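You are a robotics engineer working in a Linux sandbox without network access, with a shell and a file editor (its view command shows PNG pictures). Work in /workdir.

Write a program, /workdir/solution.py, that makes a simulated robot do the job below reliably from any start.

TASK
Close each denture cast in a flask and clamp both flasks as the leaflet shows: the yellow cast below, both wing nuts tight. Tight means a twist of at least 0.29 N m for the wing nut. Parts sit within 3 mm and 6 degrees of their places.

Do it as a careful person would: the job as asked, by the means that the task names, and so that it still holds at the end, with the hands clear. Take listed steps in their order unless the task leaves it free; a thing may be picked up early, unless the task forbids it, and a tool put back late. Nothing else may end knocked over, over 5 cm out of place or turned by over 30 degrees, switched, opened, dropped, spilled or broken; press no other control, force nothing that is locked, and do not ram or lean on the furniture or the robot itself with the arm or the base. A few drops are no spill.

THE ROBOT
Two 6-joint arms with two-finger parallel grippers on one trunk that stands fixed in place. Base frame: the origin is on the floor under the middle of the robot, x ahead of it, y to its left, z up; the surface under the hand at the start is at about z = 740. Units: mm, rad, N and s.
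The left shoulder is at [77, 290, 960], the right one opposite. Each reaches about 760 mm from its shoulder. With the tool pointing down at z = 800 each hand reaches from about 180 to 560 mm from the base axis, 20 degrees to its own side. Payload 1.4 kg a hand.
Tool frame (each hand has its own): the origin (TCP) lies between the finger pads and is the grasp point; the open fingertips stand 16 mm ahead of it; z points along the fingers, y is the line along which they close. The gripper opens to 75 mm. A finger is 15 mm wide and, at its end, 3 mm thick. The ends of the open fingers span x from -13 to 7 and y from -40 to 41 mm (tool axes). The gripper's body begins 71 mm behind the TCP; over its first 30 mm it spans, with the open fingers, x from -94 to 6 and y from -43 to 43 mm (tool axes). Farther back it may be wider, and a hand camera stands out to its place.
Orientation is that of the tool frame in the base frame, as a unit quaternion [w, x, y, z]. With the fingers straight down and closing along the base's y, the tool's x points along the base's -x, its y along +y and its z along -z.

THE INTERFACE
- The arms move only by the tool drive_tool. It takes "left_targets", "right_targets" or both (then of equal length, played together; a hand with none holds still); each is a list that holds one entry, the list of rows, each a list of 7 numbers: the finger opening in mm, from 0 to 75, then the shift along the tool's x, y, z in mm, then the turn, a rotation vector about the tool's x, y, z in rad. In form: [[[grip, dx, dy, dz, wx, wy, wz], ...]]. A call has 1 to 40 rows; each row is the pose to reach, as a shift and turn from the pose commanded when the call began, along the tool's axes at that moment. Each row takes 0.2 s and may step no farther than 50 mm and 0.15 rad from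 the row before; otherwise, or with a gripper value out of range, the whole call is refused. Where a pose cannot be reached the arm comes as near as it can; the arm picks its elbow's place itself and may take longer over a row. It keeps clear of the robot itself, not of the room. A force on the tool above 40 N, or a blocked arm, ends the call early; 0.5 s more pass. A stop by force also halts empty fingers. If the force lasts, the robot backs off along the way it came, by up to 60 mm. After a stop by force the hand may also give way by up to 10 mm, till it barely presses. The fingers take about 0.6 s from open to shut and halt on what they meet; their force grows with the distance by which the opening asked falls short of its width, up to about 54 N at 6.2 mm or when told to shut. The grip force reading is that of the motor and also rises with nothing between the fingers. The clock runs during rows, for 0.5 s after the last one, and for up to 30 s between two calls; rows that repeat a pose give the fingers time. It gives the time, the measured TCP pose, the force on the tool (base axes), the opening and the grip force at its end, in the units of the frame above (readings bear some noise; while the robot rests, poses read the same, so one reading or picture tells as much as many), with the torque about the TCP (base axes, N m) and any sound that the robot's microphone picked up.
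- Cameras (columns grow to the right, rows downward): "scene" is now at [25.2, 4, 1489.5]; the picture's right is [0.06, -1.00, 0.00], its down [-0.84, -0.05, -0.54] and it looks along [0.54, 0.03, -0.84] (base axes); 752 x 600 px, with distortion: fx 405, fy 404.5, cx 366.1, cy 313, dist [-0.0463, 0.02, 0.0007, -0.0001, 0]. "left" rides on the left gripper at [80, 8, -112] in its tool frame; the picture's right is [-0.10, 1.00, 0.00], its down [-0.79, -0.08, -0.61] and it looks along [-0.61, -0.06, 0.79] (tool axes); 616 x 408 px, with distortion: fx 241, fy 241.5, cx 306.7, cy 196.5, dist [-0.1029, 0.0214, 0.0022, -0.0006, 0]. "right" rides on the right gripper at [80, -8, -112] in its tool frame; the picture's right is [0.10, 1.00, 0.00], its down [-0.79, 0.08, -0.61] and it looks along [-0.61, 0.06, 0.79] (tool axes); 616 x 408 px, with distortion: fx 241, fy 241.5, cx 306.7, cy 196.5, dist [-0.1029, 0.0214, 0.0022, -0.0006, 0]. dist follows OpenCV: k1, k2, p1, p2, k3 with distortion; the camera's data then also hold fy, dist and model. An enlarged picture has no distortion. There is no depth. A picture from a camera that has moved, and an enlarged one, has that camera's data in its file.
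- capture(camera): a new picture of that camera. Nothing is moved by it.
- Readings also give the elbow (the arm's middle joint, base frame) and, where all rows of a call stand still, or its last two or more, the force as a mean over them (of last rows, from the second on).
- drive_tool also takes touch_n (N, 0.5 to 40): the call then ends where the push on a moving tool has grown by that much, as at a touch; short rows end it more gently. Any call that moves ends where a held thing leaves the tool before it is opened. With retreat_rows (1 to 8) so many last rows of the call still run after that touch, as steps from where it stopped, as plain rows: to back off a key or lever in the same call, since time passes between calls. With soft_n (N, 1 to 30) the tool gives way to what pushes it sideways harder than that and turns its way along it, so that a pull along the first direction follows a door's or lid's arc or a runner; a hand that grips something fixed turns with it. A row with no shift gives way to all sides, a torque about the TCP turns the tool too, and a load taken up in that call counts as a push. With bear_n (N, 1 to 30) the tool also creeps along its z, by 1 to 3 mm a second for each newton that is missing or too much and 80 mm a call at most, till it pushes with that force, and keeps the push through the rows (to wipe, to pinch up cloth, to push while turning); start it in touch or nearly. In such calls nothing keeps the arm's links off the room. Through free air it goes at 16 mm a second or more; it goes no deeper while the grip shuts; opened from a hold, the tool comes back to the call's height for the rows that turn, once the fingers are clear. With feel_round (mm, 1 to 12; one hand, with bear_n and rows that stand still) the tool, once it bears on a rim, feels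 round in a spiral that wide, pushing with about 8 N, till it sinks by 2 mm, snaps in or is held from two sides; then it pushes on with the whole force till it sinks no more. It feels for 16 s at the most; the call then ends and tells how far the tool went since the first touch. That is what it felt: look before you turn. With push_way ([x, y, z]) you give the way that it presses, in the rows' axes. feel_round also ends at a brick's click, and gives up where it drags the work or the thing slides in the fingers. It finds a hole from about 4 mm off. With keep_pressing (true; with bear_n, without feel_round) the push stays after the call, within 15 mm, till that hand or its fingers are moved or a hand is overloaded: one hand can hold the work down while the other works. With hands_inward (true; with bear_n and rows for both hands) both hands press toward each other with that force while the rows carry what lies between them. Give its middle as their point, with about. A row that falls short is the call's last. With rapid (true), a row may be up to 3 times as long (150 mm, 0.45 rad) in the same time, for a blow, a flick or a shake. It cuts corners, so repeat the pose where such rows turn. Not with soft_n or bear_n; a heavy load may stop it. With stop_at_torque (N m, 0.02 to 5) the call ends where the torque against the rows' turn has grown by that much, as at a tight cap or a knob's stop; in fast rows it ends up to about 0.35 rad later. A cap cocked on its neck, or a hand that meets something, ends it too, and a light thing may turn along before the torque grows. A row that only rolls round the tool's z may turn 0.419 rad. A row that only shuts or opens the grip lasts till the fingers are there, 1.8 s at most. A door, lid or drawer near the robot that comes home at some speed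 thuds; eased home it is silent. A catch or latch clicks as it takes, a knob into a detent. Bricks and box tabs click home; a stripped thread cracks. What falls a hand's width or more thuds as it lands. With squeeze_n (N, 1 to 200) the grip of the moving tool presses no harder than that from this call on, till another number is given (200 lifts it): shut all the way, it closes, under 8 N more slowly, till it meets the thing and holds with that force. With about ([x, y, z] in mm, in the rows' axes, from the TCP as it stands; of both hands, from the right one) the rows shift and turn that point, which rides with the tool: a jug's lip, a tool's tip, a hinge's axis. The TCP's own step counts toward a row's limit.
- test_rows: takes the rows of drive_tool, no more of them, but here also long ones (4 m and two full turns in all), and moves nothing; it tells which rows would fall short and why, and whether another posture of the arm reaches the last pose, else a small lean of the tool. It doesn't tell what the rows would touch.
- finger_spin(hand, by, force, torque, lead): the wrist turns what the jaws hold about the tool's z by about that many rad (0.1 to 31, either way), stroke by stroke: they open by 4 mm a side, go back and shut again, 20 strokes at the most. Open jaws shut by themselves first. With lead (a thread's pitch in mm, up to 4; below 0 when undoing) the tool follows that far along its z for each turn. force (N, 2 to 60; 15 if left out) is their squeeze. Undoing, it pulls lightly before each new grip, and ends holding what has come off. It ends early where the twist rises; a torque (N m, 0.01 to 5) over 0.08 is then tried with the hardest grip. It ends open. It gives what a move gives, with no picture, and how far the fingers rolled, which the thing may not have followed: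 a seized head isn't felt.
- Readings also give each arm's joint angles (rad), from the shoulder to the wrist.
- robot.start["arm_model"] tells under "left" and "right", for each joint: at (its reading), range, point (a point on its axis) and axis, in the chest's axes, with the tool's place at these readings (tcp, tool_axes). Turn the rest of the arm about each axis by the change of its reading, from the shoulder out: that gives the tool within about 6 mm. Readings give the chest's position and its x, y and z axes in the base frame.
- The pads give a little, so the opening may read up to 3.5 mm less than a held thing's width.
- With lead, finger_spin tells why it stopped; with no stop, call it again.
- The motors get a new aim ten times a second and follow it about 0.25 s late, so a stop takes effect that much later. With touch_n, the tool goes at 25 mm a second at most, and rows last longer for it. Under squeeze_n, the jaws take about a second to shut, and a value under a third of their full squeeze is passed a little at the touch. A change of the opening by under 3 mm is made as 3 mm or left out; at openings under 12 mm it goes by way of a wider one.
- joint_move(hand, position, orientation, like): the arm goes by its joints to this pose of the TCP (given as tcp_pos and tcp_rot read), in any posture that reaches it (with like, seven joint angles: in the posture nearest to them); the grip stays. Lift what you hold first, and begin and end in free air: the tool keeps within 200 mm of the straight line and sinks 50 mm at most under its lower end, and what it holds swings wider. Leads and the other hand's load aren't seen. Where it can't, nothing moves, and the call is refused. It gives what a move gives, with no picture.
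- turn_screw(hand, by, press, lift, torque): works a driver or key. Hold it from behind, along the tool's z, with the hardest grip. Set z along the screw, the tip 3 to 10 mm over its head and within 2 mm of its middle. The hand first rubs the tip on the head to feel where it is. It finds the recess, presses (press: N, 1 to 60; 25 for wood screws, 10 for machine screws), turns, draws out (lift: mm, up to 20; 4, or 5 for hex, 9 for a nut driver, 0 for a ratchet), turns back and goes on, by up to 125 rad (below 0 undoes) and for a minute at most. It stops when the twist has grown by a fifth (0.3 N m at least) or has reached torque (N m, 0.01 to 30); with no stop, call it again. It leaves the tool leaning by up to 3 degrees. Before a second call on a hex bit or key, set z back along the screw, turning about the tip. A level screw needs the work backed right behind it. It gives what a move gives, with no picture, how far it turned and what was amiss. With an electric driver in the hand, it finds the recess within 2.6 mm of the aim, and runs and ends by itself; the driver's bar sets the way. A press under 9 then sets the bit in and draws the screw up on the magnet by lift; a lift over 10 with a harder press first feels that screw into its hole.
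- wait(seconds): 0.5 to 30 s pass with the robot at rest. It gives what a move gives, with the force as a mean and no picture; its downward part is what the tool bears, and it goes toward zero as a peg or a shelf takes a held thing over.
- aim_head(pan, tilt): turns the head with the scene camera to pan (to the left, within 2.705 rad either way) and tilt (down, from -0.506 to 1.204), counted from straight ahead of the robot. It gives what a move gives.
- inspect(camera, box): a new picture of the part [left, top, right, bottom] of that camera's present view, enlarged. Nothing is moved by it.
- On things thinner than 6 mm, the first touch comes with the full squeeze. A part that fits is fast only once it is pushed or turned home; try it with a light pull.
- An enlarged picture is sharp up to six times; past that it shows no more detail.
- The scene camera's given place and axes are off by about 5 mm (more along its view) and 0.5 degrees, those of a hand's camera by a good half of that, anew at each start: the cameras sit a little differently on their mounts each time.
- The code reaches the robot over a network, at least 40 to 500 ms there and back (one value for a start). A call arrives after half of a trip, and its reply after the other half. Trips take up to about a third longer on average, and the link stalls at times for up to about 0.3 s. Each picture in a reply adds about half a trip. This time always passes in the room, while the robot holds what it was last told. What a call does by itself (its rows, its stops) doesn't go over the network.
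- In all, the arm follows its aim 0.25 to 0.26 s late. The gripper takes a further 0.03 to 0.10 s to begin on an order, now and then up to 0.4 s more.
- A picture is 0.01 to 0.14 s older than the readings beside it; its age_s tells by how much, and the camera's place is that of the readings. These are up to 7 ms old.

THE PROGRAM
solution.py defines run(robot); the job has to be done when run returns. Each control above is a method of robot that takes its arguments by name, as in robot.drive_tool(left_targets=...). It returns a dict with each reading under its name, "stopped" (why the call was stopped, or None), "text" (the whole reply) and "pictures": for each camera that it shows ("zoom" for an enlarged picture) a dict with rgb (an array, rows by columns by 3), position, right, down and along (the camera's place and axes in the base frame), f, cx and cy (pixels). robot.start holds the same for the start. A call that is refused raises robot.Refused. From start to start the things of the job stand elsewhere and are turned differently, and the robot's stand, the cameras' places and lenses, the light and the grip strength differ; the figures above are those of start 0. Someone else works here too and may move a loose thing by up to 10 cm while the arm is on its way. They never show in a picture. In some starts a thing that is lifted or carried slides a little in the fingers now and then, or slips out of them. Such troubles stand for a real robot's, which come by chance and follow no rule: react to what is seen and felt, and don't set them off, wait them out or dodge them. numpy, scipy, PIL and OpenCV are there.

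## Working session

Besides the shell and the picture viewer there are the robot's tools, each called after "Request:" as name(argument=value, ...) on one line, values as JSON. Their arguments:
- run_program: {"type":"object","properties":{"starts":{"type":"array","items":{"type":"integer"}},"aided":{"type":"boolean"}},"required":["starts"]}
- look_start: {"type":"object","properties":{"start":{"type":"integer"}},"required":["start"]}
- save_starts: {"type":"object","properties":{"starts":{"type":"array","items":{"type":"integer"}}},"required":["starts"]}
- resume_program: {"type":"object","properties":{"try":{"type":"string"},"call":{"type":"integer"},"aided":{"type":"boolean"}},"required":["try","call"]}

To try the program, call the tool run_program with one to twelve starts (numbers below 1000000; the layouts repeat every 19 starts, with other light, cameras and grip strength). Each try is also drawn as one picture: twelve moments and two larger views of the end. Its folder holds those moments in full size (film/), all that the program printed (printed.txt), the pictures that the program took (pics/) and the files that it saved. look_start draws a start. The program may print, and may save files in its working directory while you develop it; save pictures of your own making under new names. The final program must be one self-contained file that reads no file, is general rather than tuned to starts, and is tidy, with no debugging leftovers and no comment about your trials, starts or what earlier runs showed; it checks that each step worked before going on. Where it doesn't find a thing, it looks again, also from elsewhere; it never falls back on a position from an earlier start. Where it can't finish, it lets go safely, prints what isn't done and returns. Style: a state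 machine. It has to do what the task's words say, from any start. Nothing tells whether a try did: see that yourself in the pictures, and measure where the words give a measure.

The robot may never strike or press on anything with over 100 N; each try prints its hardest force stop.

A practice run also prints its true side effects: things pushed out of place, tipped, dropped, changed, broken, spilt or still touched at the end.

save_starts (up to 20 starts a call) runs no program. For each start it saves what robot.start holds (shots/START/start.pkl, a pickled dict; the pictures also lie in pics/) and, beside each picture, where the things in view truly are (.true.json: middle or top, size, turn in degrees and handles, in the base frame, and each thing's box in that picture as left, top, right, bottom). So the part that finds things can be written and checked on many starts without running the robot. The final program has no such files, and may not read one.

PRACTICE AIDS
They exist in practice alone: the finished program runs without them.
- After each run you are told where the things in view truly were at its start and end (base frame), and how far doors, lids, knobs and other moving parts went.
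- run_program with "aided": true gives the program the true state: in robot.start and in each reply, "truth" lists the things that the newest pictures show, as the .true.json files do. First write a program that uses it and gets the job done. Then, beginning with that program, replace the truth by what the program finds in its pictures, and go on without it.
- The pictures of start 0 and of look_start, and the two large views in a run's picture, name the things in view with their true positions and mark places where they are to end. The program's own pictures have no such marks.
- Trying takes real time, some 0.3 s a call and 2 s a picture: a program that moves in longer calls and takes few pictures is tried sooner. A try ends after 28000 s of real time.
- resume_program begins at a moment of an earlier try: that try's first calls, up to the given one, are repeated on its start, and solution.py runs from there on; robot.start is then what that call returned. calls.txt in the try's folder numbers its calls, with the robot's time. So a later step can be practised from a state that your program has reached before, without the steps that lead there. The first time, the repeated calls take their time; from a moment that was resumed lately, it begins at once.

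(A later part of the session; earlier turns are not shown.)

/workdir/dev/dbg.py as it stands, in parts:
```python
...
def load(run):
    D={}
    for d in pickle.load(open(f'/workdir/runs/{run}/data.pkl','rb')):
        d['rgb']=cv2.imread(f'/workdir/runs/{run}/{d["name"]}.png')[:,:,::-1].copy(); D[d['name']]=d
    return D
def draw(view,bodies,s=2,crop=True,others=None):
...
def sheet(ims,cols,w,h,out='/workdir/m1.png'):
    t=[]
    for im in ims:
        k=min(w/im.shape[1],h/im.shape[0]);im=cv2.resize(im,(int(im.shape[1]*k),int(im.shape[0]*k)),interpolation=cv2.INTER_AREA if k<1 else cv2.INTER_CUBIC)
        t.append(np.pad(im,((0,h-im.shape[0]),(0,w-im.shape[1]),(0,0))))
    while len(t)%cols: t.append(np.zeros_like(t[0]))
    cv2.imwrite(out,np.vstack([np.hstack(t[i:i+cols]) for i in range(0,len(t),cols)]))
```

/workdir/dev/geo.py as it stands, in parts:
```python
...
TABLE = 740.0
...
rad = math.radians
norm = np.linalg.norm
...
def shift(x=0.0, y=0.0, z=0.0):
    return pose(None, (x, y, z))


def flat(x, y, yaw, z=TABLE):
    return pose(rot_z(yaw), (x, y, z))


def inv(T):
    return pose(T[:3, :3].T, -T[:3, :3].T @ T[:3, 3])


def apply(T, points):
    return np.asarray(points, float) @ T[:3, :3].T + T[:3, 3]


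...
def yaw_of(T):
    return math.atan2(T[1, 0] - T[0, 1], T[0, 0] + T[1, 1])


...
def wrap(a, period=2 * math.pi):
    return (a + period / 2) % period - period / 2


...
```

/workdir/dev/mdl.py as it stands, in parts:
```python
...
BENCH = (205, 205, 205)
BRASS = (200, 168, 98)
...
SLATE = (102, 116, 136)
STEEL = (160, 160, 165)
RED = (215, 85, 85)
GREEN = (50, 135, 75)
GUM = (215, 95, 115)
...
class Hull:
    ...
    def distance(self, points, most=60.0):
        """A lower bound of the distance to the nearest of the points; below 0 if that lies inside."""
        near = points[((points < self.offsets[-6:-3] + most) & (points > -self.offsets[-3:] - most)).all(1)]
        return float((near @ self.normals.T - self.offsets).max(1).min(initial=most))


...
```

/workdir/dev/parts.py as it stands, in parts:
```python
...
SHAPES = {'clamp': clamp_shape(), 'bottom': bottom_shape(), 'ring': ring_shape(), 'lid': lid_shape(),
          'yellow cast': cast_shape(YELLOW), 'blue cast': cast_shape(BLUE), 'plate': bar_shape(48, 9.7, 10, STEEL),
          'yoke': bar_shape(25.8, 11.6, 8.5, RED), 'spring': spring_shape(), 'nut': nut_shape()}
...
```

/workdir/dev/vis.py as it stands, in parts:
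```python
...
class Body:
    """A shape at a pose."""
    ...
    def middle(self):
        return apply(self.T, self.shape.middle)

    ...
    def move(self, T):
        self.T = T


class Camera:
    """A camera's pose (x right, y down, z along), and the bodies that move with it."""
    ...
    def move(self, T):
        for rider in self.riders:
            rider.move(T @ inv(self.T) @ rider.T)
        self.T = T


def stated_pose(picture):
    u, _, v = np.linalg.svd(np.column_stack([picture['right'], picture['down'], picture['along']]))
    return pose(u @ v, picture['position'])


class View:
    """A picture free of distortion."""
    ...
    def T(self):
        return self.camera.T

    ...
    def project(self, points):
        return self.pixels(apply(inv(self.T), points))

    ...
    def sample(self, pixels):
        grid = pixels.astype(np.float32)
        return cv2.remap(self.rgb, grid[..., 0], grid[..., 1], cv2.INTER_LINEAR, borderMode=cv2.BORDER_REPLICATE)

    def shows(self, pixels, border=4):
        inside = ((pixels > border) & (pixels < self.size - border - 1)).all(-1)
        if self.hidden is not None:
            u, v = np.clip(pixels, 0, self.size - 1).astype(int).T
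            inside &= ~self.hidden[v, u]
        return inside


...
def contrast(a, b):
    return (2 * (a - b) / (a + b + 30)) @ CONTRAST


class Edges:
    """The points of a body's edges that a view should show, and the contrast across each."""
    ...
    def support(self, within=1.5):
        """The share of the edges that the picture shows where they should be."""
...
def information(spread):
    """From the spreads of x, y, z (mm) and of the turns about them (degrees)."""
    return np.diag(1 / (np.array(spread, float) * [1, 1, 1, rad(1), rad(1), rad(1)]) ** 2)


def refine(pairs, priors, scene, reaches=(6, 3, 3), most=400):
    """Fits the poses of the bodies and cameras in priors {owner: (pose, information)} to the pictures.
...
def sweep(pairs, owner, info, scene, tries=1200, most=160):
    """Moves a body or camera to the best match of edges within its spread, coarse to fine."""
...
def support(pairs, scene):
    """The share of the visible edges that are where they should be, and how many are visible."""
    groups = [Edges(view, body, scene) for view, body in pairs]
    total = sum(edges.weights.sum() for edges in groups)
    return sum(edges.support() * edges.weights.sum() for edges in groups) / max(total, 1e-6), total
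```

```bash
cd /workdir/dev; cat lay.py dbg.py ffit.py e8.py t11.py; cat ../tab.py; python3 ../tab.py | head -60; nproc; free -g
```

```text
from room import *
import pickle,json
K={'flask clamp':'clamp','flask bottom':'bottom','flask ring':'ring','flask lid':'lid','pressure plate':'plate','red yoke':'yoke','green spring':'spring','wing nut':'nut','yellow denture cast':'yellow cast','blue denture cast':'blue cast'}
def body(t):
    k=K[t['name']];return Body(k,flat(*t['centre'][:2],rad(t['yaw']))@shift(*-SHAPES[k].middle[:2]))
def layout(s):
    seen={}
    for c in('scene','left','right'):
        for t in json.load(open(f'/workdir/shots/{s}/pics/000_{c}.true.json'))['things']:
            if t['name'] in K: seen[tuple(t['centre'])]=body(t)
    return list(seen.values())
def start(s): return pickle.load(open(f'/workdir/shots/{s}/start.pkl','rb'))
from vis import *
import pickle
def load(run):
    D={}
    for d in pickle.load(open(f'/workdir/runs/{run}/data.pkl','rb')):
        d['rgb']=cv2.imread(f'/workdir/runs/{run}/{d["name"]}.png')[:,:,::-1].copy(); D[d['name']]=d
    return D
def draw(view,bodies,s=2,crop=True,others=None):
    im=cv2.resize(view.rgb[:,:,::-1].astype(np.uint8),None,fx=s,fy=s,interpolation=cv2.INTER_CUBIC); al=[]
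    for b in bodies:
        e=Edges(view,b,others or bodies,2000)
        if len(e)<3: continue
        e.find(3); al.append(e.pixels())
        for p,q,o in zip(e.pixels(),e.quality,e.offset):
            cv2.circle(im,tuple((((p+.5)*s-.5)*8).astype(int).tolist()),10,(0,255,0) if q>.3 and abs(o)<1.2 else (0,0,255),-1,cv2.LINE_AA,3)
    if crop and al:
        al=np.vstack(al)*s;a=np.maximum(al.min(0)-30,0).astype(int);b=(al.max(0)+30).astype(int);im=im[a[1]:b[1],a[0]:b[0]]
    return im
def sheet(ims,cols,w,h,out='/workdir/m1.png'):
    t=[]
    for im in ims:
        k=min(w/im.shape[1],h/im.shape[0]);im=cv2.resize(im,(int(im.shape[1]*k),int(im.shape[0]*k)),interpolation=cv2.INTER_AREA if k<1 else cv2.INTER_CUBIC)
        t.append(np.pad(im,((0,h-im.shape[0]),(0,w-im.shape[1]),(0,0))))
    while len(t)%cols: t.append(np.zeros_like(t[0]))
    cv2.imwrite(out,np.vstack([np.hstack(t[i:i+cols]) for i in range(0,len(t),cols)]))
from dbg import *
import kin1
np.set_printoptions(linewidth=200,suppress=True,precision=2)
p=dict(b0=-5,f0=6,t0=1.8,z1=14.5,b1=-7,f1=7,t1=2.6,z2=-8,b2=-25,f2=7,t2=6,b3=-50,f3=7,t3=22,u0=1.8,u1=2.6,u2=5,u3=10)
def finger(p,k):
    L=[]
    for i,z in((3,-38),(2,p['z2']),(1,p['z1']),(0,16)):
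        b,f,t,u=[p[c+str(i)] for c in'bftu']
        L.append(level(np.array([(b,0),(f,0),(f,k*t),(b,k*u)][::k]),z))
    return solid(Shape(),L,BLACK,smooth=range(9)).finish(1.5)
V=[]
for s in (1,4,9):
    D=load('009_start%d'%s)
    for h in('left','right'):
        ds=[D['f75_'+h],D['f0_'+h]]
        Ms=[inv(kin1.fk(h,kin1.qread(d['reading'],h)))@stated_pose(d) for d in ds]
        c=Camera(nudged(Ms[0],gap(Ms[1],Ms[0])/2))
        V.append((c,c.T,[(View(d,c),o) for d,o in zip(ds,(75,0))]))
info=information([1.7,1.7,1.7,.2,.2,.2]);names=list(p);P0=dict(p)
for it in range(16):
    S={k:finger(p,k) for k in(1,-1)}
    dE={k:[(finger({**p,n:p[n]+.01},k).edges-S[k].edges)/.01 for n in names] for k in S}
    N=6*len(V);H=np.zeros((N+len(names),)*2);g=np.zeros(len(H));ims=[];su=[]
    for i,(c,T0,vs) in enumerate(V):
        sl=np.arange(6*i,6*i+6);H[np.ix_(sl,sl)]+=info;g[sl]+=info@gap(c.T,T0)
        for v,o in vs:
            bs=[Body(k,S[k],shift(y=k*o/2)) for k in S]
            if it==0 and o==75: sweep([(v,b) for b in bs],c,info,bs)
            for b in bs:
                e=Edges(v,b,bs);e.find(12 if it<5 else 6 if it<10 else 3);m,Jb,Jc=e.slopes();w=.3*e.quality*e.weights/(1+(m/(5 if it<5 else 2 if it<10 else 1))**2)
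                ie=b.shape.on_edge[e.index];t=b.shape.at[e.index][:,None]
                J=np.hstack([Jc,np.stack([((d[ie,0]*(1-t)+d[ie,1]*t)*Jb[:,:3]).sum(1) for d in dE[b.kind]],1)]);ix=np.r_[sl,N+np.arange(len(names))]
                H[np.ix_(ix,ix)]+=J.T@(w[:,None]*J);g[ix]+=J.T@(w*m);su.append(e.support())
            if it==15: ims.append(draw(v,bs,1,False))
    for j,n in enumerate(names): H[N+j,N+j]+=.2;g[N+j]+=.2*(p[n]-P0[n])
    st=-np.linalg.solve(H,g)
    for i,(c,_,_) in enumerate(V): c.move(nudged(c.T,st[6*i:6*i+6]))
    for j,n in enumerate(names): p[n]+=st[N+j]
    if it%3==0: print(np.mean(su))
print({k:round(float(v),1) for k,v in p.items()})
for c,T0,_ in V: print(gap(c.T,T0)*[1,1,1,57,57,57])
sheet(ims[:6],3,560,380)
from arm import *
import pickle
def run(robot):
    d=Drive(robot)
    s=np.linspace(0,1,19)[1:];s=s*s*(3-2*s)
    d.send({a:list(a.aims(a.q+np.outer(s,np.array([1.15*a.side,-.1,1.75,1.2,0,0])-a.q))) for a in d.arms})
    r=robot.capture(camera='scene');out=[r['pictures']['scene']]
    for u in(40,270,500):
        out.append(robot.inspect(camera='scene',box=[u,190,u+250,470])['pictures']['zoom'])
    for a in d.arms: out.append(robot.inspect(camera=a.name,box=[205,125,410,260])['pictures']['zoom'])
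    pickle.dump((out,r['truth'],[a.q for a in d.arms],robot.start),open('log.pkl','wb'))
import time;t=time.time()
from lay import *
print(time.time()-t,{k:(len(v),sum(g.fit_to_place for g in v),len(SHAPES[k].cloud)) for k,v in GRASPS.items()})
for s in range(19):
    B=layout(s);arms=[Arm(n,start(s)) for n in('left','right')];out=[]
    for b in B:
        if b.kind=='clamp': continue
        cloud=np.vstack([o.cloud for o in B if o is not b and o.kind!='clamp']);best=[]
        for a in arms:
            for g in GRASPS[b.kind]:
                T=b.T@g.T;l=min(leeway(a.joints(shift(z=z)@T)) for z in(0,50))
                if l>0.03:
                    r=min(finger_room(T,g.opening,cloud)+3,hand_room(a.side,T,g.opening,cloud))
                    if r>6: best.append((g.cost,round(math.degrees(g.pitch)),round(l,2),round(r),g.width))
        if len(best)<4: out.append((b.kind,b.T[:2,3].round().tolist(),round(math.degrees(yaw_of(b.T))),[x[1:] for x in sorted(best)]))
    print(s,len(B),out)
import json,glob
for s in range(19):
    seen={}
    for c in ['scene','left','right']:
        for t in json.load(open(f'shots/{s}/pics/000_{c}.true.json'))['things']:
            seen[(t['name'],tuple(t['centre']))]=t
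    print('--',s,len(seen))
    print('; '.join(f"{k[0].replace('flask ','').replace(' denture cast','')} {int(k[1][0])},{int(k[1][1])},{t['yaw']:.0f}" for k,t in sorted(seen.items())))
    print({k[0]:(t['size'],t['foot_top_z']) for k,t in seen.items() if k[0] in('flask clamp','flask ring')})
2
               total        used        free      shared  buff/cache   available
Mem:               3           0           3           0           0           3
Swap:              0           0           0Traceback (most recent call last):
  File "/workdir/dev/../tab.py", line 5, in <module>
    for t in json.load(open(f'shots/{s}/pics/000_{c}.true.json'))['things']:
                       ~~~~^^^^^^^^^^^^^^^^^^^^^^^^^^^^^^^^^^^^^
FileNotFoundError: [Errno 2] No such file or directory: 'shots/0/pics/000_scene.true.json'
```

View /workdir/start0/pics/000_scene.png

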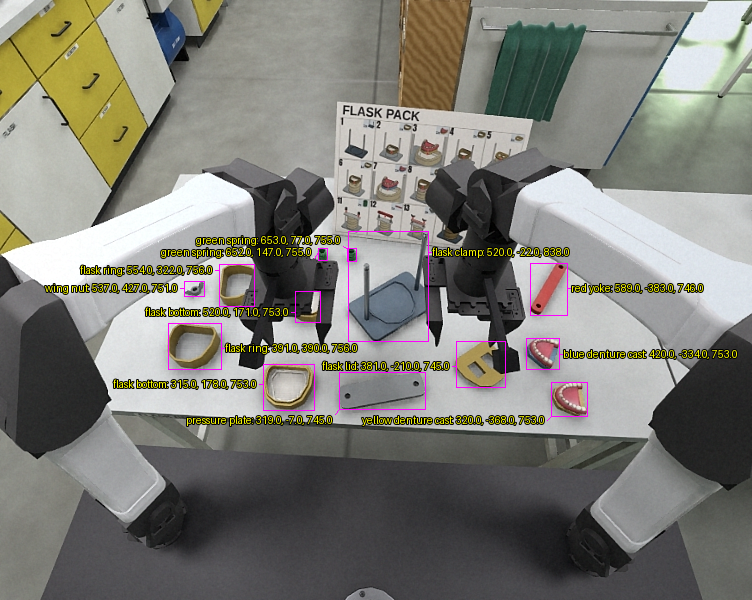

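```bash
cd /workdir; python3 tab.py | grep -v '^{' ; cd dev; cat > t12.py <<'E'
from dbg import *
import glob
R=sorted(glob.glob('/workdir/runs/01[34]_start*'),key=lambda s:int(s.split('start')[1]))
ims=[]
for r in R[:1]:
    out,truth,qs,st=pickle.load(open(r+'/log.pkl','rb'))
    for p in out: print({k:(v if k!='rgb' else v.shape) for k,v in p.items()})
    ims=[p['rgb'][:,:,::-1] for p in out]
    print(type(truth), (truth if isinstance(truth,list) else truth['things'])[0])
sheet(ims,3,600,560)
E
python3 t12.py
```

```text
-- 0 14
blue 420,-334,154; bottom 315,178,-91; bottom 520,171,175; clamp 520,-22,-52; lid 381,-210,-53; lid 578,-247,116; ring 391,390,-94; ring 554,322,8; green spring 652,147,157; green spring 653,77,-118; pressure plate 319,-7,-76; red yoke 589,-383,-33; wing nut 537,427,130; yellow 320,-368,177
-- 1 15
blue 477,-353,115; bottom 387,243,5; bottom 627,468,67; clamp 468,33,-97; lid 295,-189,-33; lid 479,-137,79; ring 348,399,8; ring 513,285,12; green spring 578,165,145; green spring 599,106,-172; pressure plate 310,9,-90; red yoke 598,-134,-82; wing nut 468,414,41; wing nut 498,181,-112; yellow 320,-372,60
-- 2 15
blue 430,-421,63; bottom 351,64,15; bottom 498,63,86; clamp 453,-104,-90; lid 361,-277,130; lid 505,-311,-10; ring 349,222,69; ring 597,195,-93; green spring 431,332,-42; green spring 545,-160,73; pressure plate 334,-102,-80; red yoke 609,-101,82; wing nut 519,327,55; wing nut 594,59,-152; yellow 406,-556,-51
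-- 3 16
blue 433,-455,-65; bottom 281,140,59; bottom 408,78,-95; clamp 481,-113,-72; lid 308,-225,-138; lid 526,-289,-84; ring 540,414,155; ring 577,240,-98; green spring 346,248,6; green spring 388,224,17; leaflet 696,-134,-93; pressure plate 301,-36,-82; red yoke 575,-443,-170; wing nut 341,348,-93; wing nut 545,65,18; yellow 343,-356,83
-- 4 15
blue 506,-518,105; bottom 351,29,-91; bottom 519,31,-157; clamp 481,-187,15; lid 352,-397,-104; lid 493,-363,173; ring 323,194,-15; ring 466,181,-15; green spring 442,-54,-177; green spring 561,216,-80; pressure plate 323,-199,-76; red yoke 611,-382,-69; wing nut 618,230,-40; wing nut 624,-35,-118; yellow 321,-511,9
-- 5 15
blue 478,-451,-159; bottom 455,353,-87; bottom 541,108,-65; clamp 536,-149,3; lid 333,-255,-115; lid 489,-290,13; ring 380,186,72; ring 673,288,-13; green spring 462,1,11; green spring 721,108,60; pressure plate 324,-57,102; red yoke 616,-483,-126; wing nut 488,207,-164; wing nut 541,-43,60; yellow 353,-383,-9
-- 6 15
blue 484,-339,11; bottom 328,241,-8; bottom 452,183,-80; clamp 462,6,-96; lid 330,-203,-161; lid 473,-167,-122; ring 371,466,36; ring 565,300,-90; green spring 558,468,92; green spring 606,75,-99; pressure plate 314,5,-83; red yoke 576,-137,-99; wing nut 555,195,132; wing nut 699,365,7; yellow 490,-449,33
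-- 7 15
blue 534,-384,177; bottom 354,243,-10; bottom 540,135,172; clamp 512,-34,-70; lid 398,-230,-90; lid 499,-250,-90; ring 461,411,-180; ring 551,284,96; green spring 407,137,-74; green spring 555,412,171; pressure plate 374,-83,-91; red yoke 627,-312,100; wing nut 710,88,92; wing nut 736,247,52; yellow 394,-383,165
-- 8 15
blue 596,-384,-14; bottom 399,130,-90; bottom 517,145,178; clamp 503,-32,-93; lid 394,-248,-170; lid 519,-254,85; ring 405,345,77; ring 569,266,97; green spring 330,54,91; green spring 624,-22,103; pressure plate 365,-75,-99; red yoke 630,-233,-105; wing nut 453,247,8; wing nut 667,310,73; yellow 382,-403,140
-- 9 15
blue 322,-392,-30; bottom 300,154,-114; bottom 462,154,87; clamp 512,-38,104; lid 289,-186,-157; lid 438,-238,70; ring 313,379,-145; ring 499,283,106; green spring 400,241,32; green spring 631,314,-82; pressure plate 333,27,6; red yoke 584,-299,42; wing nut 431,389,126; wing nut 471,458,-10; yellow 452,-445,-47
-- 10 15
blue 578,-474,-50; bottom 391,188,-1; bottom 552,118,163; clamp 502,-58,-90; lid 375,-196,-84; lid 520,-305,94; ring 386,369,-147; ring 580,344,-134; green spring 480,229,-93; green spring 573,-210,-44; pressure plate 380,31,97; red yoke 691,-375,-74; wing nut 607,-26,142; wing nut 622,225,-40; yellow 374,-378,72
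-- 11 15
blue 460,-378,-105; bottom 336,217,-173; bottom 575,116,171; clamp 476,-45,-89; lid 323,-169,-74; lid 461,-238,168; ring 314,383,137; ring 498,284,-79; green spring 603,-118,128; green spring 672,218,-146; pressure plate 361,60,-80; red yoke 632,-344,67; wing nut 615,418,131; wing nut 647,-86,93; yellow 326,-407,-105
-- 12 15
blue 483,-203,141; bottom 364,176,-173; bottom 587,210,-96; clamp 468,8,-86; lid 359,-169,-95; lid 599,-11,-95; ring 330,394,173; ring 718,305,141; green spring 301,261,174; green spring 415,406,-113; pressure plate 303,3,93; red yoke 595,-231,-71; wing nut 510,403,-54; wing nut 603,315,123; yellow 426,-371,131
-- 13 15
blue 500,-441,-15; bottom 393,138,-73; bottom 635,315,-88; clamp 553,-92,-10; lid 387,-191,-82; lid 622,-429,28; ring 387,264,-87; ring 515,405,95; green spring 426,398,30; green spring 502,239,133; pressure plate 378,-35,-102; red yoke 682,-330,-176; wing nut 501,34,4; wing nut 756,293,5; yellow 444,-307,62
-- 14 15
blue 490,-540,12; bottom 319,5,-138; bottom 486,30,146; clamp 485,-211,-87; lid 316,-367,3; lid 494,-387,162; ring 317,171,-117; ring 513,204,93; green spring 550,-65,-88; green spring 626,-78,-94; pressure plate 334,-194,-126; red yoke 617,-531,-136; wing nut 630,-125,-20; wing nut 723,183,87; yellow 353,-507,43
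-- 15 15
blue 588,-445,13; bottom 442,190,-5; bottom 483,24,21; clamp 476,-216,-93; lid 335,-357,-113; lid 468,-376,-97; ring 302,116,-118; ring 608,-9,-99; green spring 558,190,-116; green spring 643,-243,-49; pressure plate 353,-161,78; red yoke 607,-584,-104; wing nut 548,260,37; wing nut 667,94,-103; yellow 313,-544,175
-- 16 16
blue 321,-466,91; bottom 290,50,11; bottom 433,110,132; clamp 520,-179,3; lid 302,-357,176; lid 460,-401,-10; ring 282,194,-145; ring 632,271,-108; green spring 373,-182,107; green spring 534,231,72; leaflet 729,-137,-89; pressure plate 286,-196,-67; red yoke 569,-377,-83; wing nut 467,-47,21; wing nut 541,146,72; yellow 428,-553,-137
-- 17 15
blue 448,-431,-142; bottom 291,54,-165; bottom 470,181,-14; clamp 481,-113,88; lid 293,-365,-148; lid 341,-185,-62; ring 317,359,-86; ring 680,213,-99; green spring 382,151,-127; green spring 602,-69,62; pressure plate 289,-61,179; red yoke 640,-415,-134; wing nut 466,34,-93; wing nut 572,32,-99; yellow 309,-520,-18
-- 18 15
blue 278,-355,5; bottom 280,-4,-90; bottom 461,-20,-56; clamp 486,-213,6; lid 263,-488,-70; lid 444,-442,115; ring 278,147,-130; ring 430,156,-88; green spring 435,-351,80; green spring 479,-314,0; pressure plate 327,-205,-90; red yoke 568,-430,76; wing nut 561,214,61; wing nut 580,83,-118; yellow 284,-646,76
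{'position': array([  25. ,   -8.4, 1489.8]), 'right': array([-0.1176, -0.9931,  0.    ]), 'down': array([-0.8357,  0.099 , -0.5402]), 'along': array([ 0.5365, -0.0635, -0.8415]), 'f': 305.4, 'cx': 366.1, 'cy': 313.0, 'fy': 305.0, 'dist': array([-0.0463,  0.02  ,  0.0007, -0.0001,  0.    ]), 'model': 'radial', 'age_s': 0.036, 'rgb': (600, 752, 3)}
{'position': array([  25. ,   -8.4, 1489.8]), 'right': array([-0.1176, -0.9931,  0.    ]), 'down': array([-0.8357,  0.099 , -0.5402]), 'along': array([ 0.5365, -0.0635, -0.8415]), 'f': 636.6, 'cx': 804.5, 'cy': 264.1, 'age_s': 0.035, 'rgb': (599, 752, 3)}
{'position': array([  25. ,   -8.4, 1489.8]), 'right': array([-0.1176, -0.9931,  0.    ]), 'down': array([-0.8357,  0.099 , -0.5402]), 'along': array([ 0.5365, -0.0635, -0.8415]), 'f': 641.0, 'cx': 313.6, 'cy': 263.0, 'age_s': 0.048, 'rgb': (599, 752, 3)}
{'position': array([  25. ,   -8.4, 1489.8]), 'right': array([-0.1176, -0.9931,  0.    ]), 'down': array([-0.8357,  0.099 , -0.5402]), 'along': array([ 0.5365, -0.0635, -0.8415]), 'f': 635.6, 'cx': -96.7, 'cy': 263.7, 'age_s': 0.048, 'rgb': (599, 752, 3)}
{'position': array([ 115.2,  448.2, 1104.6]), 'right': array([-0.8739,  0.4823,  0.061 ]), 'down': array([0.3252, 0.4867, 0.8107]), 'along': array([ 0.3613,  0.7283, -0.5822]), 'f': 703.1, 'cx': 305.2, 'cy': 218.1, 'age_s': 0.044, 'rgb': (411, 616, 3)}
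{'position': array([ 116.4, -449.1, 1105.1]), 'right': array([ 0.872 ,  0.4873, -0.0461]), 'down': array([ 0.3159, -0.4886,  0.8133]), 'along': array([ 0.3738, -0.7238, -0.58  ]), 'f': 703.1, 'cx': 305.2, 'cy': 218.1, 'age_s': 0.052, 'rgb': (411, 616, 3)}
<class 'list'> {'name': 'flask clamp', 'centre': [520.0, -22.0, 838.0], 'size': [172.0, 112.0, 196.0], 'yaw': -52.0, 'tilt': 0, 'foot_top_z': [740.0, 936.0]}
```

View /workdir/m1.png

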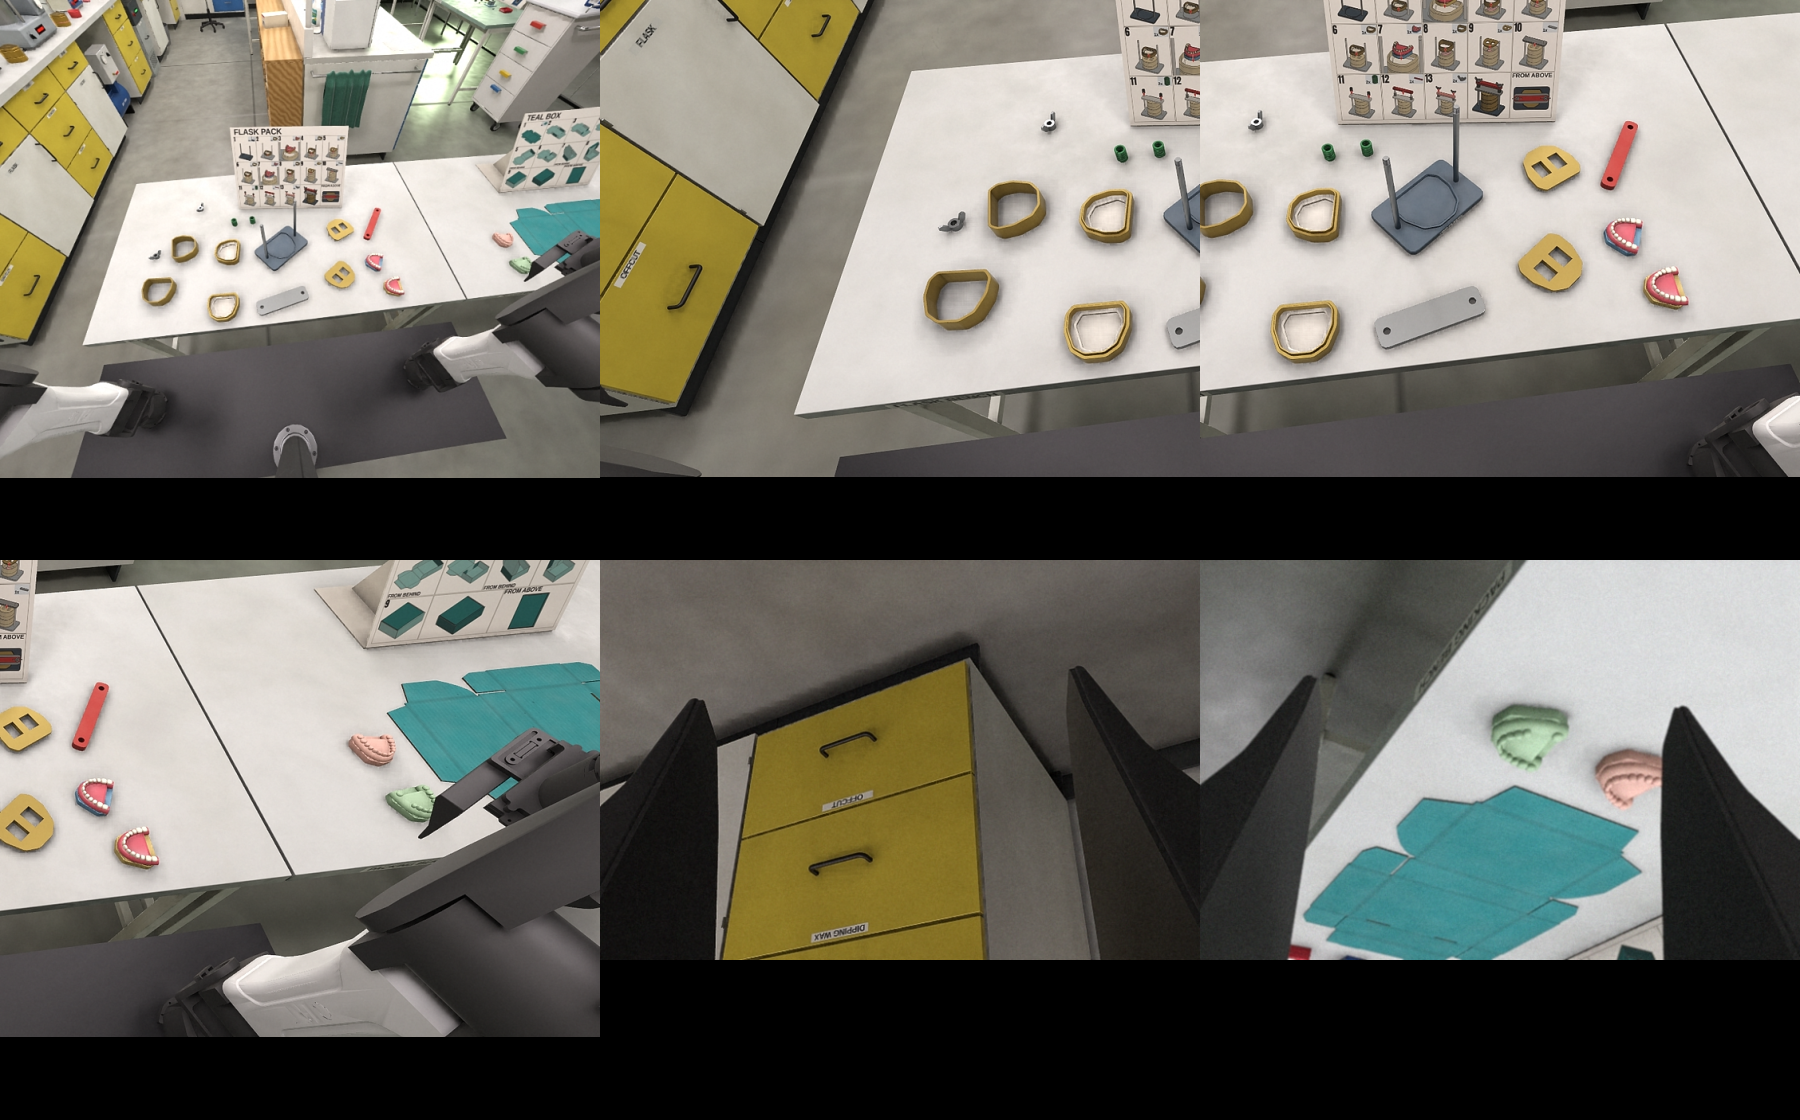

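```bash
cd /workdir/dev; cat > see.py <<'E'
from room import *
# ---------------------------------------------------------------- finding parts on the table

CELL = 2.5
GRID = np.stack(np.meshgrid(np.arange(150, 900, CELL), np.arange(-800, 650, CELL), indexing='ij'), -1)
WITHIN_REACH = np.min([norm(GRID - (60, 300 * side), axis=2) for side in (1, -1)], 0) < 780
MAIN_COLOUR = {'clamp': SLATE, 'bottom': BRASS, 'ring': BRASS, 'lid': BRASS, 'yellow cast': GUM, 'blue cast': GUM,
               'plate': STEEL, 'yoke': RED, 'spring': GREEN, 'nut': (110, 110, 113)}
# The turn after which a part looks the same again.
PERIOD = {'plate': math.pi, 'yoke': math.pi, 'nut': math.pi, 'spring': 1e-3}
ON_TABLE = (0.1, 0.05, 0.05)


def disc(radius):
    n = 2 * int(radius / CELL) + 1
    return cv2.getStructuringElement(cv2.MORPH_ELLIPSE, (n, n))


def cell_of(xy):
    return tuple(np.clip(np.round((np.asarray(xy)[..., :2] - GRID[0, 0]) / CELL).astype(int), 0,
                         np.array(GRID.shape[:2]) - 1).T)


def silhouette(view, points):
    """The pixels within the outline of some points."""
    local = apply(inv(view.T), points)
    mask = np.zeros(view.size[::-1], np.uint8)
    pixels = np.clip(view.pixels(local[local[:, 2] > 20]), -5000, 5000).astype(np.int32)
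    if len(pixels) > 2:
        cv2.fillConvexPoly(mask, cv2.convexHull(pixels), 1)
    return mask > 0


def from_above(views, known=()):
    """The table as seen from above, relative to the bench's colour; NaN where hidden or known."""
    points = np.dstack([GRID, np.full(GRID.shape[:2], TABLE + 10)])
    above, nearest = np.full(points.shape, np.nan), np.full(GRID.shape[:2], np.inf)
    for view in views:
        pixels = view.project(points)
        seen = view.shows(pixels.reshape(-1, 2)).reshape(nearest.shape)
        rgb = view.sample(pixels)
        some = rgb[seen & WITHIN_REACH]
        if len(some) < 200:
            continue
        low, high = np.percentile(some.min(1), (60, 90))
        rgb /= np.median(some[(some.min(1) >= low) & (some.min(1) <= high)], 0)
        light = cv2.morphologyEx(cv2.medianBlur(rgb.min(2) * seen, 5), cv2.MORPH_CLOSE, np.ones((41, 41)))
        rgb /= np.clip(cv2.blur(light, (15, 15)), 0.7, 1.2)[..., None]
        covered = np.zeros(view.size[::-1], bool)
        for body in known:
            corners = body.shape.hull.corners
            covered |= silhouette(view, apply(body.T, corners[corners[:, 2] < 40]))
        u, v = np.clip(pixels, 0, view.size - 1).astype(int).transpose(2, 0, 1)
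        rgb[covered[v, u]] = np.nan
        off_centre = np.where(seen, abs(pixels / view.size - 0.5).max(2), np.inf)
        better = off_centre < nearest
        above[better], nearest[better] = rgb[better], off_centre[better]
    return above


def unlike_bench(above):
    return np.clip(norm(contrast(200 * above, np.full(3, 200.0)), axis=2) / 0.12 - 0.5, 0, 1)


def candidates(above, kind):
    """Places where the part's colour shows with bare bench around it, the best first."""
    shape = SHAPES[kind]
    tint = contrast(200 * above, np.array(MAIN_COLOUR[kind]) * 0.9)
    hue = norm(contrast(np.array(MAIN_COLOUR[kind]), np.array(BENCH))[1:])
    unlike = np.nan_to_num(unlike_bench(above), nan=0.15)
    like = np.nan_to_num(np.exp(-norm(tint / (0.6, 0.2 + 0.6 * hue, 0.2 + 0.3 * hue), axis=2) ** 2)) * unlike
    radius = norm(shape.high[:2] - shape.middle[:2]) * 0.8
    inner, outer = disc(radius).astype(np.float32), disc(radius + 35).astype(np.float32)
    margin = (len(outer) - len(disc(radius + 15))) // 2
    outer -= np.pad(disc(radius + 15), margin)
    response = (ndimage.gaussian_filter(cv2.filter2D(like, -1, inner / inner.sum()), radius / 3 / CELL)
                * np.clip(1 - 1.3 * cv2.filter2D(unlike, -1, outer / outer.sum()), 0, 1))
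    peaks = (response == ndimage.maximum_filter(response, int(2 * radius / CELL))) & (response > 0.04) & WITHIN_REACH
    return GRID[peaks][np.argsort(-response[peaks])]


def best_view(views, point):
    return min(views, key=lambda view: abs(view.project(point) / view.size - 0.5).max())


def match(view, kind, xy, others, reach=16.0):
    """The best fit of an upright part near a place, with the share of its edges that show."""
    shape = SHAPES[kind]
    grain = norm(view.T[:3, 3] - (*xy, TABLE)) / view.f
    scale = int(2 ** np.clip(round(math.log2(min(4.0, shape.radius / 10) / grain)), 0, 3))
    steps = np.arange(-reach, reach + 1, 3.0)
    steps = np.stack(np.meshgrid(steps, steps, 0), -1).reshape(-1, 3)
    found = []
    for yaw in np.arange(0, PERIOD.get(kind, 2 * math.pi), rad(12) if shape.radius < 70 else rad(6)):
        body = Body(kind, flat(*xy, yaw) @ shift(*-shape.middle[:2]))
        edges = Edges(view, body, (), 150)
        if len(edges) > 8:
            score = edges.score(view.project(apply(body.T, edges.points)[:, None] + steps), scale)
            body.move(shift(*steps[score.argmax()]) @ body.T)
            found.append((score.max() / (edges.weights.sum() + 3), body))
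    fits = []
    for _, body in sorted(found, key=lambda item: -item[0])[:4]:
        sweep([(view, body)], body, information((2, 2, *ON_TABLE, 5)), others, 200)
        refine([(view, body)], {body: (levelled(body.T), information((3, 3, *ON_TABLE, 5)))}, others, (3, 2))
        share, seen = support([(view, body)], others)
        fits.append((share * seen / (seen + 3), body))
    return max(fits, key=lambda fit: fit[0], default=(0, None))


def levelled(T, z=TABLE):
    return flat(T[0, 3], T[1, 3], yaw_of(T), z)


def overlap(body, others):
    return any(body.shape.hull.distance(apply(inv(body.T), other.cloud)) < -4 for other in others)


def search(views, kinds, known):
    """Finds parts of these kinds, one for each entry, apart from the known ones."""
    above = from_above(views, known)
    fits = []
    for kind in dict.fromkeys(kinds):
        rivals = sum(MAIN_COLOUR[other] == MAIN_COLOUR[kind] for other in kinds)
        for xy in candidates(above, kind)[:rivals + 3]:
            fits.append(match(best_view(views, np.array([*xy, TABLE])), kind, xy, known))
    found, wanted = [], list(kinds)
    for share, body in sorted(fits, key=lambda fit: -fit[0]):
        if body: body.share = share  #DBG
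        if share > 0.4 and body.kind in wanted and not overlap(body, [*known, *found]):
            wanted.remove(body.kind)
            found.append(body)
    search.fits = fits  #DBG
    return found
E
cat > t13.py <<'E'
from see import *
from dbg import *
from lay import body as tb,K
import glob,time,sys
R=sorted(glob.glob('/workdir/runs/01[34]_start*'),key=lambda s:int(s.split('start')[1]))
ALL=['clamp','bottom','bottom','ring','ring','lid','lid','yellow cast','blue cast','plate','yoke','spring','spring','nut','nut']
ims=[]
for r in R[int(sys.argv[1]):int(sys.argv[2])]:
    out,truth,qs,st=pickle.load(open(r+'/log.pkl','rb'))
    truth=[tb(t) for t in truth if t['name'] in K]
    c=Camera(stated_pose(out[0]));V=[View(p,c) for p in out[1:4]]
    t=time.time();F=search(V,ALL,[]);t=time.time()-t
    bad=[];E=[]
    for b in truth:
        m=[f for f in F if f.kind==b.kind and norm(f.middle-b.middle)<25]
        if not m: bad.append(('miss',b.kind,b.middle[:2].round().tolist(),[(f.kind,round(s,2)) for s,f in search.fits if f and norm(f.middle-b.middle)<40]));continue
        dy=math.degrees(wrap(yaw_of(m[0].T)-yaw_of(b.T),PERIOD.get(b.kind,2*math.pi)))
        if abs(dy)>6: bad.append(('yaw',b.kind,round(dy)))
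        rv=max([s for s,f in search.fits if f and f is not m[0] and (norm(f.middle-b.middle)<25 and f.kind!=b.kind or f.kind==b.kind and not any(o.kind==b.kind and norm(f.middle-o.middle)<25 for o in truth))],default=0)
        E.append(f'{b.kind[:3]}{m[0].share*100:.0f}/{rv*100:.0f}')
    print(r[-2:],round(t,1),' '.join(E),bad,flush=True)
    a=from_above(V);ims.append((np.nan_to_num(a)[::-1,::-1,::-1]*200).clip(0,255).astype(np.uint8))
sheet(ims[:6],3,580,300)
E
OMP_NUM_THREADS=1 python3 t13.py 0 4
```

```text
19 11.3 cla92/17 bot93/59 yel79/63 rin94/61 lid90/46 bot94/61 blu81/63 rin97/61 lid93/46 pla89/20 yok96/37 spr84/0 spr83/0 nut92/52 nut84/52 []
20 11.5 cla82/16 bot89/58 yel80/67 rin84/58 lid89/42 bot82/49 blu78/67 rin92/58 lid84/42 pla86/26 yok95/34 spr92/0 spr92/52 nut77/52 nut92/52 []
21 12.1 cla82/33 bot91/61 yel81/71 rin95/62 lid88/49 bot89/62 blu83/71 rin93/62 lid85/49 pla89/53 yok94/37 spr88/0 spr88/48 nut91/48 nut79/48 []
22 11.4 cla80/18 bot90/55 yel81/67 rin87/50 lid92/50 bot89/55 blu80/67 rin93/55 lid87/50 pla91/27 yok90/22 spr82/0 spr84/0 nut76/34 nut86/34 []
```

View /workdir/m1.png

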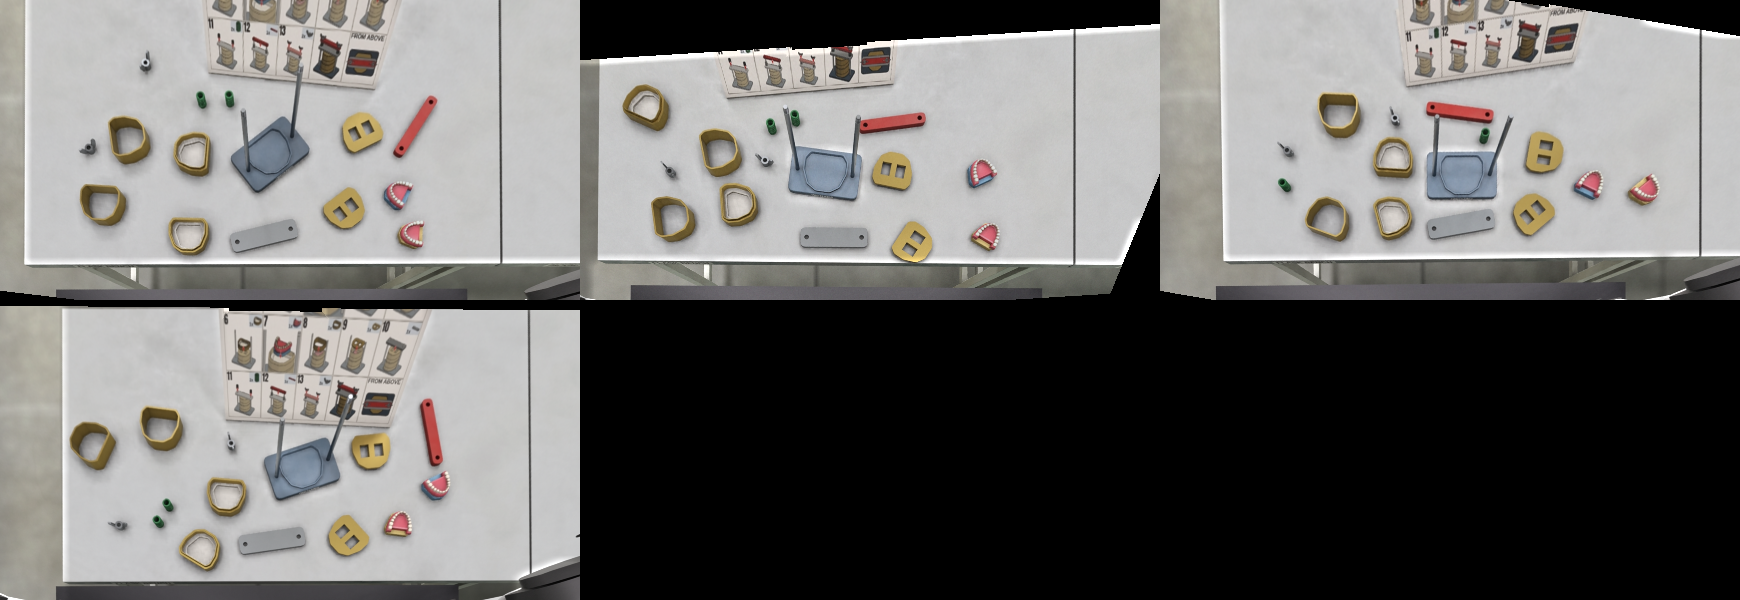

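```bash
cd /workdir/dev; (OMP_NUM_THREADS=1 python3 t13.py 4 12 > o1.txt &  OMP_NUM_THREADS=1 python3 t13.py 12 19 > o2.txt; wait); cat o1.txt o2.txt
```

```text
23 11.3 cla91/18 bot90/59 yel78/66 rin95/59 lid89/45 bot91/58 blu78/66 rin95/59 lid87/45 yok96/19 spr93/0 spr95/0 nut92/44 nut83/44 [('miss', 'plate', [323.0, -199.0], [])]
24 12.0 cla88/14 bot79/55 yel83/68 rin97/47 lid91/47 bot91/55 blu80/68 rin95/55 lid92/47 pla90/36 yok96/33 spr79/0 spr84/37 nut76/37 nut84/37 []
25 11.9 cla86/24 bot88/57 yel80/70 rin81/50 lid94/55 bot90/57 blu81/70 rin90/57 lid93/55 pla92/30 yok91/36 spr77/50 spr84/0 nut82/50 nut79/50 []
26 12.2 cla91/41 bot93/57 yel82/65 rin90/61 lid90/51 bot93/61 blu80/65 rin96/61 lid91/51 pla93/33 yok97/35 spr86/0 spr95/0 nut78/40 nut90/40 []
27 12.0 cla78/16 bot84/49 yel77/62 rin88/45 lid84/52 bot86/50 blu80/62 rin88/52 lid80/52 yok89/35 spr84/0 spr91/0 nut79/33 nut77/33 [('miss', 'plate', [365.0, -75.0], [])]
28 12.3 cla84/30 bot94/55 yel85/65 rin91/55 lid93/48 bot95/48 blu81/65 rin96/55 lid88/48 pla55/19 yok97/25 spr92/0 spr89/0 nut94/34 nut88/34 []
29 12.5 cla93/32 bot90/56 yel84/72 rin87/55 lid93/48 bot93/56 blu80/72 rin92/56 lid93/48 pla92/27 yok96/35 spr85/0 spr79/0 nut88/46 nut82/46 []
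30 12.2 cla92/11 bot93/47 yel83/64 rin95/54 lid94/46 bot92/54 blu82/64 rin96/54 lid86/46 pla89/18 yok97/18 spr85/43 spr83/0 nut91/43 nut91/43 []
31 11.7 cla68/17 bot77/51 yel77/61 rin78/49 lid81/58 bot81/50 blu72/61 rin84/58 lid82/58 yok85/29 spr94/0 spr91/0 nut89/30 nut78/30 [('miss', 'plate', [303.0, 3.0], [('plate', np.float64(0.31))])]
32 11.5 cla89/30 bot90/50 yel81/70 rin97/53 lid90/52 bot91/53 blu81/70 rin86/53 lid91/52 pla91/33 yok96/34 spr90/0 spr85/0 nut74/38 nut81/38 []
33 11.8 cla92/35 bot91/55 yel82/73 rin93/55 lid95/53 bot93/54 blu82/73 rin94/55 lid92/53 pla94/29 yok97/40 spr85/0 spr87/0 nut92/47 nut84/47 []
34 11.2 cla89/20 bot93/44 yel82/65 rin96/53 lid89/45 bot89/53 blu82/65 rin91/53 lid88/45 pla90/31 yok97/12 spr90/0 spr89/0 nut82/33 nut84/33 []
35 12.6 cla72/24 bot83/54 yel81/62 rin84/54 lid92/55 bot85/51 blu79/62 rin82/55 lid83/55 pla93/42 yok91/20 spr95/0 spr90/0 nut80/35 nut75/35 []
36 12.2 cla85/34 bot86/61 yel83/68 rin92/61 lid88/49 bot93/47 blu79/68 rin95/61 lid88/49 pla47/17 yok97/33 spr93/0 spr82/0 nut91/38 nut85/38 []
37 12.3 cla87/20 bot89/51 yel84/70 rin93/51 lid93/46 bot91/50 blu83/70 rin95/51 lid91/46 pla93/27 yok96/23 spr82/0 spr83/0 nut74/38 nut78/38 []
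```

```bash
cd /workdir/dev; cat > t14.py <<'E'
from see import *
from dbg import *
from lay import body as tb,K
import glob
ims=[]
for s in (23,27,28,31,36):
    r=glob.glob(f'/workdir/runs/01[34]_start{s}')[0]
    out,truth,qs,st=pickle.load(open(r+'/log.pkl','rb'))
    truth=[tb(t) for t in truth if t['name'] in K]
    c=Camera(stated_pose(out[0]));V=[View(p,c) for p in out[1:4]]
    b=[b for b in truth if b.kind=='plate'][0];v=best_view(V,b.middle)
    ims.append(draw(v,[b],2))
    a=from_above(V);i,j=cell_of(b.middle);print(a[i,j],candidates(a,'plate')[:5].tolist(),b.middle)
    ims.append((np.nan_to_num(a)[max(i-60,0):i+60,j-80:j+80][::-1,::-1,::-1]*200).clip(0,255).astype(np.uint8))
sheet(ims,4,400,300)
E
python3 t14.py
```

```text
[0.84628439 0.85142291 0.86160666] [[462.5, -192.5], [220.0, 325.0], [367.5, -212.5], [350.0, 197.5], [462.5, 182.5]] [ 323.    -199.     744.875]
[0.71651852 0.72593695 0.76291937] [[330.0, -65.0], [402.5, 350.0], [267.5, -672.5], [550.0, 250.0], [730.0, 142.5]] [365.    -75.    744.875]
[0.75702351 0.76570857 0.78270251] [[322.5, 30.0], [297.5, 365.0], [540.0, 647.5], [497.5, 290.0], [295.0, 152.5]] [333.     27.    744.875]
[0.81099916 0.84569818 0.90092087] [[277.5, 5.0], [347.5, 385.0], [572.5, 647.5], [225.0, 257.5], [705.0, 302.5]] [303.      3.    744.875]
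[0.78882557 0.79188168 0.80337679] [[292.5, -37.5], [297.5, 360.0], [667.5, 215.0], [272.5, 552.5], [475.0, -137.5]] [289.    -61.    744.875]
```

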